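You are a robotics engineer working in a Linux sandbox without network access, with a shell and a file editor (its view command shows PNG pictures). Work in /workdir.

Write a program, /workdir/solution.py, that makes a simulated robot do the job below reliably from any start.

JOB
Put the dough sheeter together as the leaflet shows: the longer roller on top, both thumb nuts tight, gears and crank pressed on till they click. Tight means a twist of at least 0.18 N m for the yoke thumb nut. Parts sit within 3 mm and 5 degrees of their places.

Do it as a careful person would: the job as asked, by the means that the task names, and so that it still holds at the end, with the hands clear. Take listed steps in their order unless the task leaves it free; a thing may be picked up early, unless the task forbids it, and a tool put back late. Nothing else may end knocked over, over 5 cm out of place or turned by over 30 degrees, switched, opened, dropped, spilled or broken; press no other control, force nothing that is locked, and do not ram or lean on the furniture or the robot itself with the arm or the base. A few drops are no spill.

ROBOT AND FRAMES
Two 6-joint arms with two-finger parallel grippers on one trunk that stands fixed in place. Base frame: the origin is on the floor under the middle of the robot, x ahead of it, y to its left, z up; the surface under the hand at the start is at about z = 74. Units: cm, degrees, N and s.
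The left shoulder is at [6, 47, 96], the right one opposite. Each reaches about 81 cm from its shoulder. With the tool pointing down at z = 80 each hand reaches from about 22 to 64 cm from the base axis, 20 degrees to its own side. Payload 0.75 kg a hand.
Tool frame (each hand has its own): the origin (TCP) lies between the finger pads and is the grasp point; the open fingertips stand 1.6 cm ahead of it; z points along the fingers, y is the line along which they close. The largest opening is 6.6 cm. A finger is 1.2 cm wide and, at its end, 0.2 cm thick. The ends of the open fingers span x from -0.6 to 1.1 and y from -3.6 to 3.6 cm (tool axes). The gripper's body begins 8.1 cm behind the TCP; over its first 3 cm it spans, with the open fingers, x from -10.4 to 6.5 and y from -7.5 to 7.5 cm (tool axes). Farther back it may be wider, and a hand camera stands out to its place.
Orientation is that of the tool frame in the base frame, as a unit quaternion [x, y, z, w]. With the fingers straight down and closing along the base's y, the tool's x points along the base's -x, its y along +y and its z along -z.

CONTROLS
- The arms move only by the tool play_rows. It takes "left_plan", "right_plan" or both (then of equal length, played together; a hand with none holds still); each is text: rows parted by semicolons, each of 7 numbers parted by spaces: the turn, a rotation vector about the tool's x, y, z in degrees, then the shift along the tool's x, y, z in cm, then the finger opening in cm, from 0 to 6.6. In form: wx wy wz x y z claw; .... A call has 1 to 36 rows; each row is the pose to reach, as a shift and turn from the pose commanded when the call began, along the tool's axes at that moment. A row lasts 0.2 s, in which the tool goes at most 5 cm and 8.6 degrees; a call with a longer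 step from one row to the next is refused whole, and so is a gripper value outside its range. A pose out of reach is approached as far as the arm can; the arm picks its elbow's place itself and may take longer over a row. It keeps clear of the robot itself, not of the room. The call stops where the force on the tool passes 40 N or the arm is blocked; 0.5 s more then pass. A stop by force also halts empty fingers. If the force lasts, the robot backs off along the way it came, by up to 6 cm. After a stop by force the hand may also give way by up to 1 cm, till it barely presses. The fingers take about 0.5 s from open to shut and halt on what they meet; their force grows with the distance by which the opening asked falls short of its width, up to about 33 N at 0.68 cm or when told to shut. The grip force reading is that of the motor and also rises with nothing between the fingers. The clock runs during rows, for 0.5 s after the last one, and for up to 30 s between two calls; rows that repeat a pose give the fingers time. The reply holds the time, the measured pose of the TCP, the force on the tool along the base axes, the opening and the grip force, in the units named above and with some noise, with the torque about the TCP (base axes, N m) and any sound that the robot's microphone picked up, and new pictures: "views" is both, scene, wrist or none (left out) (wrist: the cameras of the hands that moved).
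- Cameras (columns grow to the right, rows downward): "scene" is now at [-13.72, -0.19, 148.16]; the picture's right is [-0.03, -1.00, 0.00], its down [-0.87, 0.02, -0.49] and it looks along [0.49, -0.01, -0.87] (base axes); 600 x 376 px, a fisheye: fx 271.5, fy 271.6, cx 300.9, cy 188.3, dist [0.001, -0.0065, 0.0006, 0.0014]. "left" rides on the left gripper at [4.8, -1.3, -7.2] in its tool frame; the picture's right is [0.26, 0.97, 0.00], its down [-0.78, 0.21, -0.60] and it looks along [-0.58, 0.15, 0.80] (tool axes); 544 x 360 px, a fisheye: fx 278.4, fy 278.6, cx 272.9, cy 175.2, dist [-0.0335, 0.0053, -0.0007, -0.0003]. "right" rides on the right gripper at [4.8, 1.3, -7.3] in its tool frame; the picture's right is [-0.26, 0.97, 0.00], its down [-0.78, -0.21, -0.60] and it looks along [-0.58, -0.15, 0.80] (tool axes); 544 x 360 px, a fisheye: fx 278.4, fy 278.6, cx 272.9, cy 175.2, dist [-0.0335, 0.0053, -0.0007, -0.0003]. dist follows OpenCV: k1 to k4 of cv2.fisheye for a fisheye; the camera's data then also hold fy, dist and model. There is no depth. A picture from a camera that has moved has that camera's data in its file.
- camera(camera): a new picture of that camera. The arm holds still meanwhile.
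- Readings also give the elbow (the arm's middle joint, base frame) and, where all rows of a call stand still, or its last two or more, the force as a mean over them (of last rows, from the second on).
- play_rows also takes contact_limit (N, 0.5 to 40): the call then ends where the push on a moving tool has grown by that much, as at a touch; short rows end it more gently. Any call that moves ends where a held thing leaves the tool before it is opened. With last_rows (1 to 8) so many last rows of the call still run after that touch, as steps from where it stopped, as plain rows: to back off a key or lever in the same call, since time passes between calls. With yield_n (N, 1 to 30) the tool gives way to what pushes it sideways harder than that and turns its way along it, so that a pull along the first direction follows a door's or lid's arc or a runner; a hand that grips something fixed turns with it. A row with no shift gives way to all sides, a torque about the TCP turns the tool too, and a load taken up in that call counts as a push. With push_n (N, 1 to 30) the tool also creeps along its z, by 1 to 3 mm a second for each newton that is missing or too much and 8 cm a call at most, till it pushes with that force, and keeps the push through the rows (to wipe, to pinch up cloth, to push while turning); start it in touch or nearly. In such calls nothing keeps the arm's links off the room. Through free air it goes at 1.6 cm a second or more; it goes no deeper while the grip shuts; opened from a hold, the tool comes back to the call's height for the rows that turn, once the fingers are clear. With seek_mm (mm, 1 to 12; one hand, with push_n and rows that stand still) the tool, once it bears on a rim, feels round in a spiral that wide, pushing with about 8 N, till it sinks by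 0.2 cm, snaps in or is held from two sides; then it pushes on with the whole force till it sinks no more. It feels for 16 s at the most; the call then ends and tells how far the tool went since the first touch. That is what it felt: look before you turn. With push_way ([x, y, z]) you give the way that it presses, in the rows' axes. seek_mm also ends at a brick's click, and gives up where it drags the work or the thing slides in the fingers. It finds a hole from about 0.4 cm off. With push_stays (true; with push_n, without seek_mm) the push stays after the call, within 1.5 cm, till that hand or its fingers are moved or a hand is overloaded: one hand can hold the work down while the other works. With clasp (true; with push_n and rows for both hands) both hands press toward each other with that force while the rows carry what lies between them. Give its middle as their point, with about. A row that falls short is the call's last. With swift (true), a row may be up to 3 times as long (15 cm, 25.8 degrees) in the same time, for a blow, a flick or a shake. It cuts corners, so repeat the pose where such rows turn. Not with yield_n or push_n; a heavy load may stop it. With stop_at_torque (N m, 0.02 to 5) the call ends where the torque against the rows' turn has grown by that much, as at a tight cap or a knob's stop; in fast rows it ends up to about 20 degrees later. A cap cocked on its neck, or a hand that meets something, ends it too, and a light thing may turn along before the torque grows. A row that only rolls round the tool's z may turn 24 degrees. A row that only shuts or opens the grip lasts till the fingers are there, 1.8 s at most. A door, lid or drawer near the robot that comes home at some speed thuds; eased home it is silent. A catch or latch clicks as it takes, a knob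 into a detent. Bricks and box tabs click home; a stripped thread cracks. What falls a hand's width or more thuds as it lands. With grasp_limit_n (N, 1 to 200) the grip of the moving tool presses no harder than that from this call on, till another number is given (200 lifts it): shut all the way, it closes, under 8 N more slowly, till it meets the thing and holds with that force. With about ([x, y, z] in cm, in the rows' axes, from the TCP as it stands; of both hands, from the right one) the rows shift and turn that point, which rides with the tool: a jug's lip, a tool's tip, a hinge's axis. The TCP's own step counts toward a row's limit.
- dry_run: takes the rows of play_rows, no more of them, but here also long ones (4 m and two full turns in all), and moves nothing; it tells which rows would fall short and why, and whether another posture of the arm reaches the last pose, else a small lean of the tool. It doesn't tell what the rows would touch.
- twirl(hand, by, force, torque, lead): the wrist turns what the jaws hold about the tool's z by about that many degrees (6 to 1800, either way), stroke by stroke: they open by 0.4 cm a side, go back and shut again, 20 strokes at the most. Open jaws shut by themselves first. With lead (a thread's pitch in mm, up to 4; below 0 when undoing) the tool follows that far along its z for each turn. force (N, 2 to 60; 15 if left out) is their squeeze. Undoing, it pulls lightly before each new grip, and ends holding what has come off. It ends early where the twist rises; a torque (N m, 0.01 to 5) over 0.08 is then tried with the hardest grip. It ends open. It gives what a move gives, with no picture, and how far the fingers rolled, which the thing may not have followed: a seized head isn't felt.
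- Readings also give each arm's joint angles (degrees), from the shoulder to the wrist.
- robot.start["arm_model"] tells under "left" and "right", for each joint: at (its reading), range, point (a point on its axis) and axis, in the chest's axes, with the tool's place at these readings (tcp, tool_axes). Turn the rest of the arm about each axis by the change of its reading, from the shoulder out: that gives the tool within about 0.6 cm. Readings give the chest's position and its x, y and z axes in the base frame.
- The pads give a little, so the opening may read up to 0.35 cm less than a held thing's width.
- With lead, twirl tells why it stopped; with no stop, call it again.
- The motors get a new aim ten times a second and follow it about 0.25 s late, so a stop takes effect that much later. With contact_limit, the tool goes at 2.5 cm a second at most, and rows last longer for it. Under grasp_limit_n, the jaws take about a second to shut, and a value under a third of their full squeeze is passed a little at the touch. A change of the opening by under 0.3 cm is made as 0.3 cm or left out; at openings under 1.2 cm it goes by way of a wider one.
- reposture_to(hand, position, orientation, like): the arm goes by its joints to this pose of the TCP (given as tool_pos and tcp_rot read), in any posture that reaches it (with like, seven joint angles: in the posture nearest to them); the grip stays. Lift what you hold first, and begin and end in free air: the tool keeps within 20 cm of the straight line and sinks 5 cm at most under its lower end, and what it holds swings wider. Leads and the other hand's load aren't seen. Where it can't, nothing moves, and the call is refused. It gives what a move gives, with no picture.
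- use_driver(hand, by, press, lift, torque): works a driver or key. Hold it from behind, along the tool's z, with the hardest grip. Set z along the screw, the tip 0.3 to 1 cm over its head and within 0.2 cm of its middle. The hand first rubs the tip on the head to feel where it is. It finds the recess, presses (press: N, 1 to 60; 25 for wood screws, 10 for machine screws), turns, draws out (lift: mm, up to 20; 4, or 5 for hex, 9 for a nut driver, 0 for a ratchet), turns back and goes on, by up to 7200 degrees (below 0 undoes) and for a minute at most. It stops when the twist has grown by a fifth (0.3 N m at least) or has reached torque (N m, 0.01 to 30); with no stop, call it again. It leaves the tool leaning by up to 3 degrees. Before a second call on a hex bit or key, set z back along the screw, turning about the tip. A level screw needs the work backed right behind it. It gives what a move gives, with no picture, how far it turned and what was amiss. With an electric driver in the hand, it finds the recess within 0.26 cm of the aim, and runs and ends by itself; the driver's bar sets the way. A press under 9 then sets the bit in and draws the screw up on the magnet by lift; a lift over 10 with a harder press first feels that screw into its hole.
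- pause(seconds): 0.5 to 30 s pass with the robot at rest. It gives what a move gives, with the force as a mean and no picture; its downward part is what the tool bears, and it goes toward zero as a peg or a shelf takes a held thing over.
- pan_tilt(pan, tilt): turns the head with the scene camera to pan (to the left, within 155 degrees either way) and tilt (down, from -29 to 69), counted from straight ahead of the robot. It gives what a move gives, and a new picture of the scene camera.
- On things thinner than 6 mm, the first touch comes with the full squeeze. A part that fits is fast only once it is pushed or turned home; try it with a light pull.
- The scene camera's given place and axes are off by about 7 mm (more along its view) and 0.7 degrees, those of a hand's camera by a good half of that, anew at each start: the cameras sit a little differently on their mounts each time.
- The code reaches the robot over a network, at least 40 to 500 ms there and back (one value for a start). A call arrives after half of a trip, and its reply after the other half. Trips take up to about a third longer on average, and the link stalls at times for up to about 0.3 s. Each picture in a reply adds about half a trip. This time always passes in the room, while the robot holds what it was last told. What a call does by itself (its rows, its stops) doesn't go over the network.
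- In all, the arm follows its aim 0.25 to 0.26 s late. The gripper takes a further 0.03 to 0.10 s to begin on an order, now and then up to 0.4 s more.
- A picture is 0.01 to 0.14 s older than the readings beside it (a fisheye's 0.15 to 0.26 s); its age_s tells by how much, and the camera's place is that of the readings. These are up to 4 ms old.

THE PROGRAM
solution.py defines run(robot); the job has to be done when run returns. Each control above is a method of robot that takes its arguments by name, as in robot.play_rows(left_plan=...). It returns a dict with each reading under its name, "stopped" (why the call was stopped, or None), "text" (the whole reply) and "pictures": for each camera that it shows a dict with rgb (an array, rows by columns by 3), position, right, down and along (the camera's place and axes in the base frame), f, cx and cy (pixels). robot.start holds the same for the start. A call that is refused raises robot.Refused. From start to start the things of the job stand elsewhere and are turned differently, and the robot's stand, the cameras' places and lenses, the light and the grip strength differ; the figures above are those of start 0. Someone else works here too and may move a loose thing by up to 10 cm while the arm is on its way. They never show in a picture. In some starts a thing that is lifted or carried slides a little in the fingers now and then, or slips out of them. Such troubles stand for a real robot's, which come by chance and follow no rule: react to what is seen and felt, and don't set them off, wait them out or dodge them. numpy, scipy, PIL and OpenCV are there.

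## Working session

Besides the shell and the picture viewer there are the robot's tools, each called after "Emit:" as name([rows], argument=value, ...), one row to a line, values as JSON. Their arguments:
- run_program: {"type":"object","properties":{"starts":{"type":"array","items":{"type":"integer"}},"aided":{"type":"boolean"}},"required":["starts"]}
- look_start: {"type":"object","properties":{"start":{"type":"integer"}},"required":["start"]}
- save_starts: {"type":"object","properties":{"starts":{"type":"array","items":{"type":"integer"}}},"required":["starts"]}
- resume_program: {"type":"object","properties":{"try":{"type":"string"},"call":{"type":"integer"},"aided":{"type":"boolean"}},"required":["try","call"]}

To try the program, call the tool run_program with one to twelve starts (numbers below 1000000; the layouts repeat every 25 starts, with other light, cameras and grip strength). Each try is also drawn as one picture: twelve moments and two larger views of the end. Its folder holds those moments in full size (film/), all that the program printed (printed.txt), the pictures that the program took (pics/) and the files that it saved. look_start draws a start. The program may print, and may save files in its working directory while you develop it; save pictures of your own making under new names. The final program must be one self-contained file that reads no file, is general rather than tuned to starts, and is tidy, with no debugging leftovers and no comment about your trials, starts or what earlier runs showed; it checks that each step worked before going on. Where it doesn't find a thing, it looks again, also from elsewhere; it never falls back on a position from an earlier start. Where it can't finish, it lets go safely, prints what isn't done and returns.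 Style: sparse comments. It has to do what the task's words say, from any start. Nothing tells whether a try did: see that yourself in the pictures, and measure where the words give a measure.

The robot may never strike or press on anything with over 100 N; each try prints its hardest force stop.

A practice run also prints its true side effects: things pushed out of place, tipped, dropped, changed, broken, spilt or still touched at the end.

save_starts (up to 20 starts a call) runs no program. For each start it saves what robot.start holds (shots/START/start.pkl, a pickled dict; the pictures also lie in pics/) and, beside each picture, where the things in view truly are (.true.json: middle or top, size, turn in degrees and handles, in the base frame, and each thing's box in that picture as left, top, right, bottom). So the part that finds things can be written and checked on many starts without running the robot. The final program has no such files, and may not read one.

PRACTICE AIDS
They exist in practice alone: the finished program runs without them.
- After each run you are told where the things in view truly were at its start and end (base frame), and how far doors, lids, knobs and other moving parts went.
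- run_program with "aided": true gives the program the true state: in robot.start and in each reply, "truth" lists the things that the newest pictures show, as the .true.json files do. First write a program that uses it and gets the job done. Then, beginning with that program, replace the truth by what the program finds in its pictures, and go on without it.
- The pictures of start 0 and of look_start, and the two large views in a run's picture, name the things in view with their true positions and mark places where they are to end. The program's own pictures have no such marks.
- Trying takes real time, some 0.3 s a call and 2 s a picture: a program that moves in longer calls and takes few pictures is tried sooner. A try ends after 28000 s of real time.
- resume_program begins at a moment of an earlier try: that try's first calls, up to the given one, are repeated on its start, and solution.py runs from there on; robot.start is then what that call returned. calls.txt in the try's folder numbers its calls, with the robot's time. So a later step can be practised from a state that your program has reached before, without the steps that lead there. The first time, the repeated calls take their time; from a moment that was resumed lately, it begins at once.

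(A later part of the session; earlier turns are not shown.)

View /workdir/tmp/a.png

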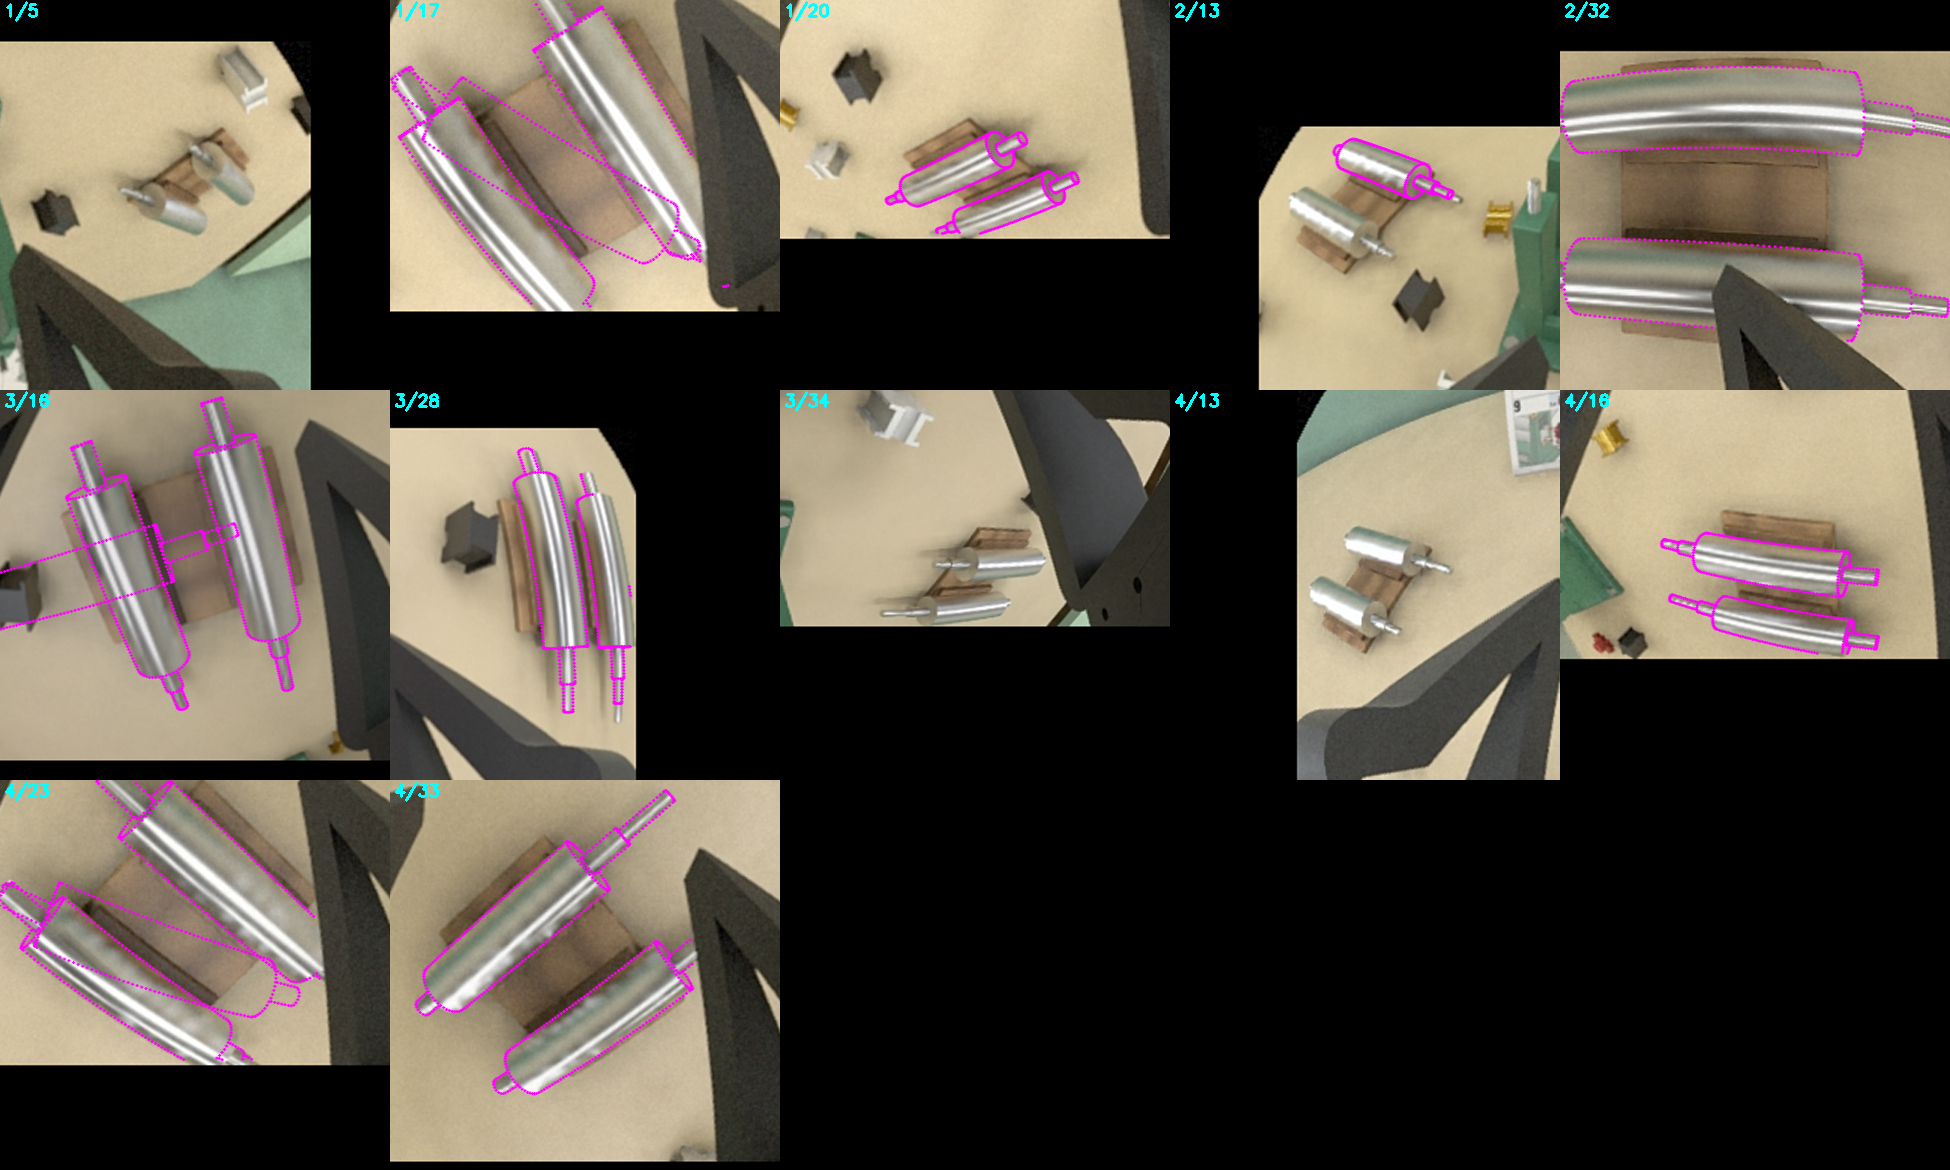

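```bash
cd /workdir; ls; wc -l src/*.py
```

```text
dev
pics
runs
shots
solution.py
src
start0
tmp
   167 src/10_space.py
   185 src/20_shapes.py
   178 src/30_sight.py
   194 src/40_arm.py
   196 src/50_room.py
    98 src/55_calib.py
   247 src/60_kinds.py
   184 src/65_spot.py
    96 src/70_cell.py
   218 src/71_survey.py
   187 src/72_plan.py
   147 src/80_handle.py
    94 src/82_nuts.py
    71 src/85_job.py
  2262 total
```

```bash
cd /workdir; cat src/10_space.py src/20_shapes.py src/30_sight.py
```

```text
"""Assembles the dough sheeter with two arms.

Units are cm and degrees. Poses are 4x4 matrices; most helpers also take stacks of them.
"""
import copy
import functools
import itertools
import re
from dataclasses import dataclass, field

import cv2
import numpy as np
from scipy.optimize import least_squares
from scipy.spatial import ConvexHull
from scipy.spatial.transform import Rotation


class Setback(Exception):
    """A step did not work; it may be tried again."""


# ---------------------------------------------------------------- poses

X, Y, Z = np.eye(3)
EYE = np.eye(4)
norm = np.linalg.norm


def unit(v):
    return v / (norm(v, axis=-1, keepdims=True) + 1e-12)


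def rigid(axes, place=(0, 0, 0)):
    axes, place = np.asarray(axes, float), np.asarray(place, float)
    T = np.zeros(np.broadcast_shapes(axes.shape[:-2], place.shape[:-1]) + (4, 4))
    T[..., :3, :3], T[..., :3, 3], T[..., 3, 3] = axes, place, 1
    return T


def shift(place):
    return rigid(np.eye(3), place)


def spin(axis, degrees):
    angle = np.radians(np.asarray(degrees, float))[..., None, None]
    K = np.array([[0, -axis[2], axis[1]], [axis[2], 0, -axis[0]], [-axis[1], axis[0], 0]])
    return rigid(np.eye(3) + np.sin(angle) * K + (1 - np.cos(angle)) * (K @ K))


def inverse(T):
    axes = np.swapaxes(T[..., :3, :3], -1, -2)
    return rigid(axes, -(axes @ T[..., :3, 3:])[..., 0])


def carry(T, points):
    points = np.asarray(points, float)
    if points.ndim == 1:
        return T[..., :3, :3] @ points + T[..., :3, 3]
    return points @ np.swapaxes(T[..., :3, :3], -1, -2) + T[..., None, :3, 3]


def twist(d):
    """Pose from a shift and a rotation vector."""
    d = np.asarray(d, float)
    axes = Rotation.from_rotvec(d[..., 3:].reshape(-1, 3), degrees=True).as_matrix()
    return rigid(axes.reshape(d.shape[:-1] + (3, 3)), d[..., :3])


def untwist(T):
    turn = Rotation.from_matrix(T[..., :3, :3].reshape(-1, 3, 3)).as_rotvec(degrees=True)
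    return np.concatenate([T[..., :3, 3], turn.reshape(T.shape[:-2] + (3,))], -1)


def wrapped(degrees, period=360):
    return (degrees + period / 2) % period - period / 2


def angle_between(a, b):
    return np.degrees(np.arccos(np.clip((unit(a) * unit(b)).sum(-1), -1, 1)))


def lattice(*axes):
    return np.stack(np.meshgrid(*axes, indexing='ij'), -1).reshape(-1, len(axes))


def glide(start, end, step=0.5):
    """Poses on the straight way from start to end, both included."""
    d = untwist(inverse(start) @ end)
    n = int(max(norm(d[:3]) / step, norm(d[3:]) / (4 * step))) + 2
    return start @ twist(np.linspace(0, 1, n)[:, None] * d)


# ---------------------------------------------------------------- kinematics

UPPER_ARM = np.array([5.955, 0, 30])
FOREARM, HAND = 30.0, 19.97
LOWEST = np.array([-100, -75, 24, -165, 10, -170])
HIGHEST = np.array([130, 71, 160, 165, 123, 170])


@dataclass
class Chain:
    side: int
    base: np.ndarray

    def links(self, q):
        """Frames of the six joints and of the tool."""
        q = np.asarray(q, float)
        s = self.side
        waist = self.base @ spin(Z, s * q[..., 0])
        upper = waist @ spin(Y, q[..., 1])
        elbow = upper @ shift(UPPER_ARM) @ spin(Y, q[..., 2])
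        roll = elbow @ shift(FOREARM * Z) @ spin(Z, s * q[..., 3])
        pitch = roll @ spin(Y, q[..., 4])
        turn = pitch @ spin(Z, s * q[..., 5])
        return waist, upper, elbow, roll, pitch, turn, turn @ shift(HAND * Z)

    def tool(self, q):
        return self.links(q)[-1]

    def joints(self, T):
        """Joint angles for tool poses; the elbow is straight where they are out of reach."""
        T = inverse(self.base) @ T
        d = carry(T, -HAND * Z)
        upper, lead = norm(UPPER_ARM), np.arctan2(UPPER_ARM[0], UPPER_ARM[2])
        cos = np.clip(((d * d).sum(-1) - upper ** 2 - FOREARM ** 2) / (2 * upper * FOREARM), -1, 1)
        bend = np.arccos(cos)
        lean = (np.arctan2(np.hypot(d[..., 0], d[..., 1]), d[..., 2])
                - np.arctan2(FOREARM * np.sin(bend), upper + FOREARM * cos))
        waist, q2, q3 = np.degrees([np.arctan2(d[..., 1], d[..., 0]), lean - lead, bend + lead])
        M = inverse(spin(Z, waist) @ spin(Y, q2 + q3)) @ T
        roll, pitch, turn = np.degrees([np.arctan2(M[..., 1, 2], M[..., 0, 2]),
                                        np.arccos(np.clip(M[..., 2, 2], -1, 1)),
                                        np.arctan2(M[..., 2, 1], -M[..., 2, 0])])
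        return np.stack([self.side * waist, q2, q3, self.side * roll, pitch, self.side * turn], -1)

    def jacobian(self, q):
        """Shift and turn of the tool, along the base axes, for a degree of each joint."""
        *frames, tool = self.links(q)
        axes = np.array([f[:3, :3] @ a for f, a in
                         zip(frames, (self.side * Z, Y, Y, self.side * Z, Y, self.side * Z))])
        levers = tool[:3, 3] - np.array([f[:3, 3] for f in frames])
        return np.c_[np.radians(np.cross(axes, levers)), axes].T

    def weight_torques(self, q, load=0.0):
        """Torque of the arm's weight, and of a load in kg, on each joint (N m)."""
        *frames, tool = self.links(q)
        masses = ((0.8, carry(frames[1], 0.65 * UPPER_ARM), 2), (0.7, carry(frames[2], 16.5 * Z), 3),
                  (0.9, carry(tool, -0.7 * X - 10.5 * Z), 6), (load, tool[..., :3, 3], 6))
        torques = np.zeros(np.shape(q))
        for j, axis in enumerate((self.side * Z, Y, Y, self.side * Z, Y, self.side * Z)):
            about = frames[j][..., :3, :3] @ axis
            for mass, at, last in masses:
                if j < last:
                    lever = (at - frames[j][..., :3, 3]) / 100
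                    torques[..., j] += (np.cross(lever, -9.81 * mass * Z) * about).sum(-1)
        return torques


def slack(q):
    """Degrees left to the nearest joint limit."""
    return np.minimum(q - LOWEST, HIGHEST - q).min(-1)


def travel(a, b):
    """Rough time of a joint move, in seconds."""
    return (np.abs(a - b) / [25, 25, 30, 40, 40, 50]).max(-1) + (np.abs(a - b) / 300).sum(-1)


# ---------------------------------------------------------------- shapes

AXIS_ORDER = {0: [2, 0, 1], 1: [0, 2, 1], 2: [0, 1, 2]}


def block(xs, ys, zs):
    return lattice(xs, ys, zs).astype(float)


def prism(outline, ends, axis=2):
    return np.array([[u, v, w] for w in ends for u, v in outline], float)[:, AXIS_ORDER[axis]]


def circle(radius, at=(0, 0), n=24):
    t = np.arange(n) * 2 * np.pi / n
    radius = radius * (2 / (1 + np.cos(np.pi / n)) if n > 8 else 1)
    return np.c_[at[0] + radius * np.cos(t), at[1] + radius * np.sin(t)]


def drum(radii, ends, at=(0, 0), axis=2, n=24):
    return np.vstack([prism(circle(r, at, n), [w], axis)
                      for r, w in zip(np.broadcast_to(radii, len(ends)), ends)])


def hole(radius, level, at=(0, 0), facing=1):
    return drum(radius, [level], at, n=16), facing * Z


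class Shape:
    """A union of convex solids, with sample points along its edges and drawn marks."""

    def __init__(self, solids, marks=(), step=0.2, edgeless=()):
        self.solids, self.step = solids, step
        planes, samples = [], []

        def sample(a, b, left, right, mark):
            n = max(1, round(norm(b - a) / step))
            samples.extend(np.r_[a + (b - a) * t, unit(b - a), left, right, mark, norm(b - a) / n]
                           for t in (np.arange(n) + 0.5) / n)

        for k, corners in enumerate(solids):
            hull = ConvexHull(corners)
            faces = hull.equations
            planes.append(faces[np.unique(faces.round(3) + 0.0, axis=0, return_index=True)[1]])
            for i, neighbours in enumerate(() if k in edgeless else hull.neighbors):
                for j in neighbours:
                    if j > i and faces[i, :3] @ faces[j, :3] < 0.9995:
                        a, b = corners[np.intersect1d(hull.simplices[i], hull.simplices[j])]
                        sample(a, b, faces[i, :3], faces[j, :3], False)
        for outline, normal in marks:
            for a, b in zip(outline, np.roll(outline, -1, 0)):
                sample(a, b, normal, normal, True)
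        self.planes = np.vstack(planes).astype(np.float32)
        self.first = np.cumsum([0] + [len(p) for p in planes[:-1]])
        corners = np.vstack(solids)
        self.centre = (corners.min(0) + corners.max(0)) / 2
        self.radius = norm(corners - self.centre, axis=1).max()

        samples = np.array(samples)
        points, along, left, right, (mark, length) = *np.split(samples[:, :12], 4, 1), samples[:, 12:].T
        out = unit(left + right)
        buried = sum(self.holds(points + 0.02 * (np.cos(t) * out + np.sin(t) * np.cross(along, out))).astype(int)
                     for t in (np.arange(12) + 0.3) * np.pi / 6)
        rounded = ((left * right).sum(1) > 0.85) & (mark == 0)
        keep = (mark > 0) | np.where(rounded, buried <= 6, (buried != 6) & (buried < 11))
        self.points, self.along, self.left, self.right, self.rounded, self.length = (
            a[keep] for a in (points, along, left, right, rounded, length))

    def depths(self, points):
        return np.asarray(points, np.float32) @ self.planes[:, :3].T + self.planes[:, 3]

    def holds(self, points):
        return (np.maximum.reduceat(self.depths(points), self.first, axis=1) < 0).any(1)

    def hides(self, eye, points, grow=-0.01):
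        """Whether the shape, grown a little, lies between the eye and each point."""
        sight, to = points - eye, self.centre - eye
        t = np.clip(sight @ to / (sight * sight).sum(1), 0, 1)
        near = np.flatnonzero(norm(t[:, None] * sight - to, axis=1) < self.radius + 2 * abs(grow))
        hidden = np.zeros(len(points), bool)
        a = self.depths(eye[None]) - np.float32(grow)
        for some in np.array_split(near, len(near) // 1500 + 1) if len(near) else ():
            b = self.depths(points[some]) - np.float32(grow)
            t = a / np.where(np.abs(a - b) < 1e-7, 1e-7, a - b)
            enter = np.maximum.reduceat(np.where(a > 0, np.where(b > 0, 2, t), 0), self.first, axis=1)
            leave = np.minimum.reduceat(np.where((b > 0) & (a <= 0), t, 1), self.first, axis=1)
            hidden[some] = (enter < leave).any(1)
        return hidden

    def visible(self, eye):
        sight = eye - self.points
        left, right = (sight * self.left).sum(1) > 0, (sight * self.right).sum(1) > 0
        i = np.flatnonzero(np.where(self.rounded, left != right, left | right))
        return i[~self.hides(eye, self.points[i])]


# The frame's axes: x to its rear, y to its left, origin on the table under its middle.
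CHEEK, STUD, POST_TOP, STUD_TOP = 7.4, 2.7, 14.8, 17.0
SLOT_FLOOR, LOWER_AXIS, UPPER_AXIS = 6.2, 7.6, 11.3
SIDES = (1, -1)


def frame_shape():
    solids = [block((-5.96, 5.96), (-9.96, 9.96), (0, 1.15)), block((-3.96, -3.22), (-6.63, 6.63), (1.15, 4.3)),
              prism([(3.2, 8.9), (10, 10.6), (10, 10.52), (3.2, 8.82)], (-6.6, 6.6), axis=1)]
    for s in SIDES:
        ys = (s * 6.63, s * 8.18)
        solids += [block((-3.98, 3.98), ys, (1.15, 6.18))]
        solids += [block((t * 1.27, t * 3.98), ys, (6.18, 14.78)) for t in SIDES]
        solids += [drum((0.28, 0.28, 0.2), (14.78, 16.85, STUD_TOP), (-STUD, s * CHEEK), n=12),
                   drum(0.28, (14.78, 15.8), (STUD, s * CHEEK), n=12)]
        solids += [drum(0.62, (1.15, 1.7), (t * 5, s * 9), n=6) for t in SIDES]
    label = np.array([[-3.99, y, z] for y, z in ((-5.05, 1.6), (5.05, 1.6), (5.05, 3.9), (-5.05, 3.9))])
    return Shape(solids, [(label, -X)], step=0.4)


BOARD = shift(0.55 * Z) @ spin(Y, 29)


def leaflet_shape():
    return Shape([carry(BOARD, block((0, 0.1), (-21, 21), (0, 29.7)))], step=1)


def bearing_shape(height, top, bottom):
    solids = []
    for s in SIDES:
        solids += [block((-1.15, 1.15), (s * 0.65, s * 1.2), (0, height))]
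        solids += [block((t * 0.87, t * 1.15), (s * 1.2, s * 1.8), (0, height)) for t in SIDES]
    t = np.linspace(0, np.pi, 8)
    y, d = 0.65 * np.cos(t), 0.65 * np.sin(t)
    solids += [prism([(y[k], z) for k in (i, i + 1) for z in (bottom * d[k], height - top * d[k])],
                     (-1.15, 1.15), axis=0) for i in range(7)]
    return Shape(solids)


def yoke_shape():
    outline = [(s * x, t * y) for s in SIDES for t in SIDES for x, y in ((0.9, 3.6), (0.5, 4))]
    return Shape([prism(outline, (0, 1))], [hole(0.36, z, (0, s * STUD), f) for s in SIDES for z, f in ((1, 1), (0, -1))])


def nut_shape():
    return Shape([drum(1.26, (0, 1.2))], [hole(0.3, 1.2), hole(0.3, 0, facing=-1)])


def gear_shape():
    tooth = prism([(x, s * y) for s in SIDES for x, y in ((1.2, 0.26), (1.75, 0.26), (2.17, 0.1))], (0, 0.95))
    return Shape([drum(1.03, (0.95, 2.2)), drum(1.45, (0, 0.95), n=20)] + [carry(spin(Z, 36 * k), tooth) for k in range(10)],
                 [hole(0.4, 2.2), hole(0.4, 0, facing=-1)])


BARREL, JOURNAL = 6.2, 8.75


def roller_shape(end):
    return Shape([drum(1.8, (-BARREL, BARREL)), drum(0.6, (BARREL, JOURNAL), n=16), drum(0.6, (-JOURNAL, -BARREL), n=16),
                  drum(0.39, (JOURNAL, end), n=16)], step=0.25)


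def rest_shape():
    rails = [block((s * x - 0.35, s * x + 0.35), (-4.5, 4.5), (0.8, 1.5)) for s in SIDES for x in (2.1, 5.7)]
    return Shape([block((-7, 7), (-4.95, 4.95), (0, 0.8))] + rails, step=0.4)


def crank_shape():
    return Shape([drum(1.06, (0, 1.4)), block((0.7, 6.88), (-0.75, 0.75), (0, 0.5)),
                  drum((0.68, 0.94, 0.94, 0.66), (0.5, 1.5, 5.35, 6), (6, 0))], [hole(0.41, 1.4), hole(0.41, 0, facing=-1)])


TIP = np.array([0.34, 0, 1.6])


def finger_solids(opening, side):
    """In tool axes. The inner face leans, so that the opening is the gap between the tips."""
    blade = [(x, y, z) for xs, thick, z in (((-0.17, 0.85), 0.16, 1.6), ((-1.85, 1.72), 1.7, -2.9),
                                            ((-2.69, 2.15), 1.9, -5.1)) for x in xs for y in (0, thick)]
    solids = [np.array(blade), drum(0.9, (0, 1.9), (1.86, -5.02), axis=1), block((-1.8, 1.9), (0, 1.9), (-8, -5))]
    return [np.c_[s[:, 0], side * (opening / 2 + 0.198 - 0.107 * s[:, 2] + s[:, 1]), s[:, 2]] for s in solids]


def fingers_shape(opening):
    screws = [(drum(0.075, [s * (opening / 2 + 0.85)], (-0.05 + 1.22 * k, -6.25), axis=1, n=8), -s * Y)
              for s in SIDES for k in (-1, 0, 1)]
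    return Shape(finger_solids(opening, 1) + finger_solids(opening, -1), screws, step=0.15, edgeless=(2, 5))


# ---------------------------------------------------------------- pictures and edges

class View:
    """A fisheye picture, its camera's pose and the shapes that stand in front of it."""

    def __init__(self, picture, pose=None, screens=()):
        self.rgb = picture['rgb']
        self.size = np.array(self.rgb.shape[1::-1])
        self.focal, self.middle = np.array([picture['f'], picture['fy']]), np.array([picture['cx'], picture['cy']])
        self.dist = picture['dist']
        given = rigid(np.column_stack([picture[k] for k in ('right', 'down', 'along')]), picture['position'])
        self.pose = twist(untwist(given)) if pose is None else pose
        self.screens = list(screens)
        self.cache = {}

    def copy(self, pose, rgb):
        other = copy.copy(self)
        other.pose, other.rgb, other.screens, other.cache = pose, rgb, [], {}
        return other

    @property
    def eye(self):
        return self.pose[:3, 3]

    def stretch(self, angle):
        return 1 + angle ** 2 * np.polyval(self.dist[::-1], angle ** 2)

    def pixels(self, points):
        p = (points - self.eye) @ self.pose[:3, :3]
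        off = np.hypot(p[..., 0], p[..., 1]) + 1e-9
        angle = np.arctan2(off, p[..., 2])
        return self.middle + self.focal * p[..., :2] * (angle * self.stretch(np.minimum(angle, 1.3)) / off)[..., None]

    def rays(self, pixels):
        p = (np.asarray(pixels, float) - self.middle) / self.focal
        angle = off = norm(p, axis=-1, keepdims=True) + 1e-9
        for _ in range(5):
            angle = off / self.stretch(angle)
        return np.concatenate([p * np.sin(angle) / off, np.cos(angle)], -1) @ self.pose[:3, :3].T

    def on_level(self, pixels, z):
        rays = self.rays(pixels)
        return self.eye + rays * (z - self.eye[2]) / np.minimum(rays[..., 2:], -1e-3)

    def inside(self, pixels, border=3):
        return (((pixels > border) & (pixels < self.size - 1 - border)).all(-1)
                & (norm(pixels - self.middle, axis=-1) < self.focal[0] - border))

    def lookup(self, image, pixels):
        u, v = np.moveaxis(np.clip(np.round(pixels), 0, self.size - 1).astype(int), -1, 0)
        return image[v, u]

    def hidden(self, points, others=(), grow=0.06):
        hidden = np.zeros(len(points), bool)
        for shape, T in self.screens + list(others):
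            back = inverse(T)
            hidden[~hidden] = shape.hides(carry(back, self.eye), carry(back, points[~hidden]), grow)
        return hidden

    def gradients(self):
        if 'gradients' not in self.cache:
            tone = 255 * (self.rgb.astype(np.float32) / 255) ** 0.75
            tone = cv2.GaussianBlur(tone, (0, 0), 0.8)
            self.cache['gradients'] = [cv2.Sobel(tone, -1, *order, scale=1 / 8) for order in ((1, 0), (0, 1))]
        return self.cache['gradients']

    def edge_maps(self, spread):
        """How much of an edge there is near each pixel, for twelve directions of its normal."""
        if spread not in self.cache:
            gx, gy = self.gradients()
            xx, yy, xy = (gx * gx).sum(2), (gy * gy).sum(2), (gx * gy).sum(2)
            maps = []
            for t in np.arange(12) * np.pi / 12:
                c, s = float(np.cos(t)), float(np.sin(t))
                aligned = (c * c * xx + s * s * yy + 2 * c * s * xy) / (xx + yy + 1e-6)
                edge = cv2.dilate((xx + yy) / (xx + yy + 15) * cv2.pow(aligned, 8), np.ones((spread, spread)))
                maps.append((255 * cv2.GaussianBlur(edge, (0, 0), 0.4 * spread)).astype(np.uint8))
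            self.cache[spread] = np.array(maps)
        return self.cache[spread]

    def edges(self, shape, T, others=()):
        """The shape's edge samples in view: points, pixels, normals, pixels per cm of shift, weights."""
        i = shape.visible(carry(inverse(T), self.eye))
        points = carry(T, shape.points[i])
        shown = self.inside(self.pixels(points))
        shown[shown] = ~self.hidden(points[shown], others)
        i, points = i[shown], points[shown]
        pixels = self.pixels(points)
        rate = np.stack([self.pixels(points + 1e-3 * axis) - pixels for axis in np.eye(3)], 2) * 1e3
        along = np.einsum('nij,nj->ni', rate, shape.along[i] @ T[:3, :3].T)
        normals = unit(along[:, ::-1] * [1, -1])
        weights = np.minimum(1, norm(along, axis=1) * shape.length[i] / 3)
        return points, pixels, normals, np.einsum('ni,nij->nj', normals, rate), weights

    def edges_across(self, pixels, normals, reach):
        """Offsets and strengths of the four best edges along each normal."""
        steps = np.arange(-reach - 1, reach + 1.1, 0.5)
        tangents = normals[:, ::-1] * [1, -1]
        across = along = 0
        for aside in (-1.2, 0, 1.2):
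            at = ((pixels + aside * tangents)[:, None] + steps[:, None] * normals[:, None]).astype(np.float32)
            gx, gy = (cv2.remap(g, at, None, cv2.INTER_CUBIC) / 3 for g in self.gradients())
            across = across + gx * normals[:, 0, None, None] + gy * normals[:, 1, None, None]
            along = along + gx * tangents[:, 0, None, None] + gy * tangents[:, 1, None, None]
        across, along = (across ** 2).sum(2), (along ** 2).sum(2)
        size = np.sqrt(across)
        a, b, c = size[:, :-2], size[:, 1:-1], size[:, 2:]
        strength = across / (across + 8) * (across / (across + along + 1e-6)) ** 3
        strength = np.where((b > a) & (b >= c), strength[:, 1:-1], 0)
        offsets = steps[1:-1] + 0.25 * np.clip((a - c) / (a - 2 * b + c - 1e-9), -1, 1)
        best = np.argsort(-strength * np.exp(-0.5 * (offsets / reach) ** 2), axis=1)[:, :4]
        return np.take_along_axis(offsets, best, 1), np.take_along_axis(strength, best, 1)


@dataclass
class Fit:
    pose: np.ndarray
    information: np.ndarray
    quality: float
    support: float


def fit_edges(views, shape, T, spread, about=None, others=(), reaches=(5, 3, 2)):
    """Moves the shape onto the pictures' edges; spread is its leeway along and round the axes of about."""
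    about = T @ shift(shape.centre) if about is None else about
    local, spread = inverse(about) @ T, np.maximum(spread, 1e-3)
    moved = np.zeros(6)
    for reach in reaches:
        found = []
        for view in views:
            points, pixels, normals, rate, weights = view.edges(shape, about @ twist(moved) @ local, others)
            if len(points):
                rate = rate @ about[:3, :3]
                levers = carry(inverse(about), points) - moved[:3]
                found.append((np.c_[rate, np.radians(np.cross(levers, rate))], weights,
                              *view.edges_across(pixels, normals, reach + 1)))
        if not found:
            return Fit(T, np.zeros((6, 6)), 0, 0)
        A, weights, offsets, strengths = map(np.concatenate, zip(*found))

        def pull(step, width):
            share = strengths * np.exp(-0.5 * ((offsets - (A @ step)[:, None]) / width) ** 2)
            total = share.sum(1)
            return (share * offsets).sum(1) / (total + 1e-9), weights * total / (total + 0.25)

        step = np.zeros(6)
        for width in np.geomspace(0.6 * reach, max(0.7, 0.25 * reach), 8):
            wanted, trust = pull(step, width)
            weighted = A.T * (0.3 * trust / width ** 2)
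            information = weighted @ A
            step = np.linalg.solve(information + np.diag(spread ** -2), weighted @ wanted - moved / spread ** 2)
        moved = untwist(shift(moved[:3]) @ twist(step) @ twist(np.r_[0, 0, 0, moved[3:]]))
    support = pull(step, 1.0)[1].sum()
    return Fit(about @ twist(moved) @ local, information, support / (weights.sum() + 1), support)


def rank_moves(view, shape, T, moves, others=(), spread=5, keep=3):
    """The few of many small moves that lay the shape best on the picture's edges, all unlike."""
    points, _, normals, _, weights = view.edges(shape, T, others)
    some = np.flatnonzero(weights > 0.3)
    some = some[::max(1, len(some) // 200)]
    if not len(some):
        return [T]
    way = np.round(np.arctan2(normals[some, 1], normals[some, 0]) / np.pi * 12).astype(int) % 12
    scores = []
    for batch in np.array_split(moves, len(moves) // 500 + 1):
        u, v = np.clip(view.pixels(carry(batch, points[some])).round(), 0, view.size - 1).astype(int).T
        scores.append(view.edge_maps(spread)[way[:, None], v, u].mean(0))
    scores = np.concatenate(scores)
    marks = view.pixels(carry(moves, points[some[::max(1, len(some) // 10)]]))
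    best = []
    for _ in range(keep):
        i = scores.argmax()
        best.append(moves[i] @ T)
        scores[norm(marks - marks[i], axis=2).mean(1) < 1.5 * spread] = -1
    return best
```

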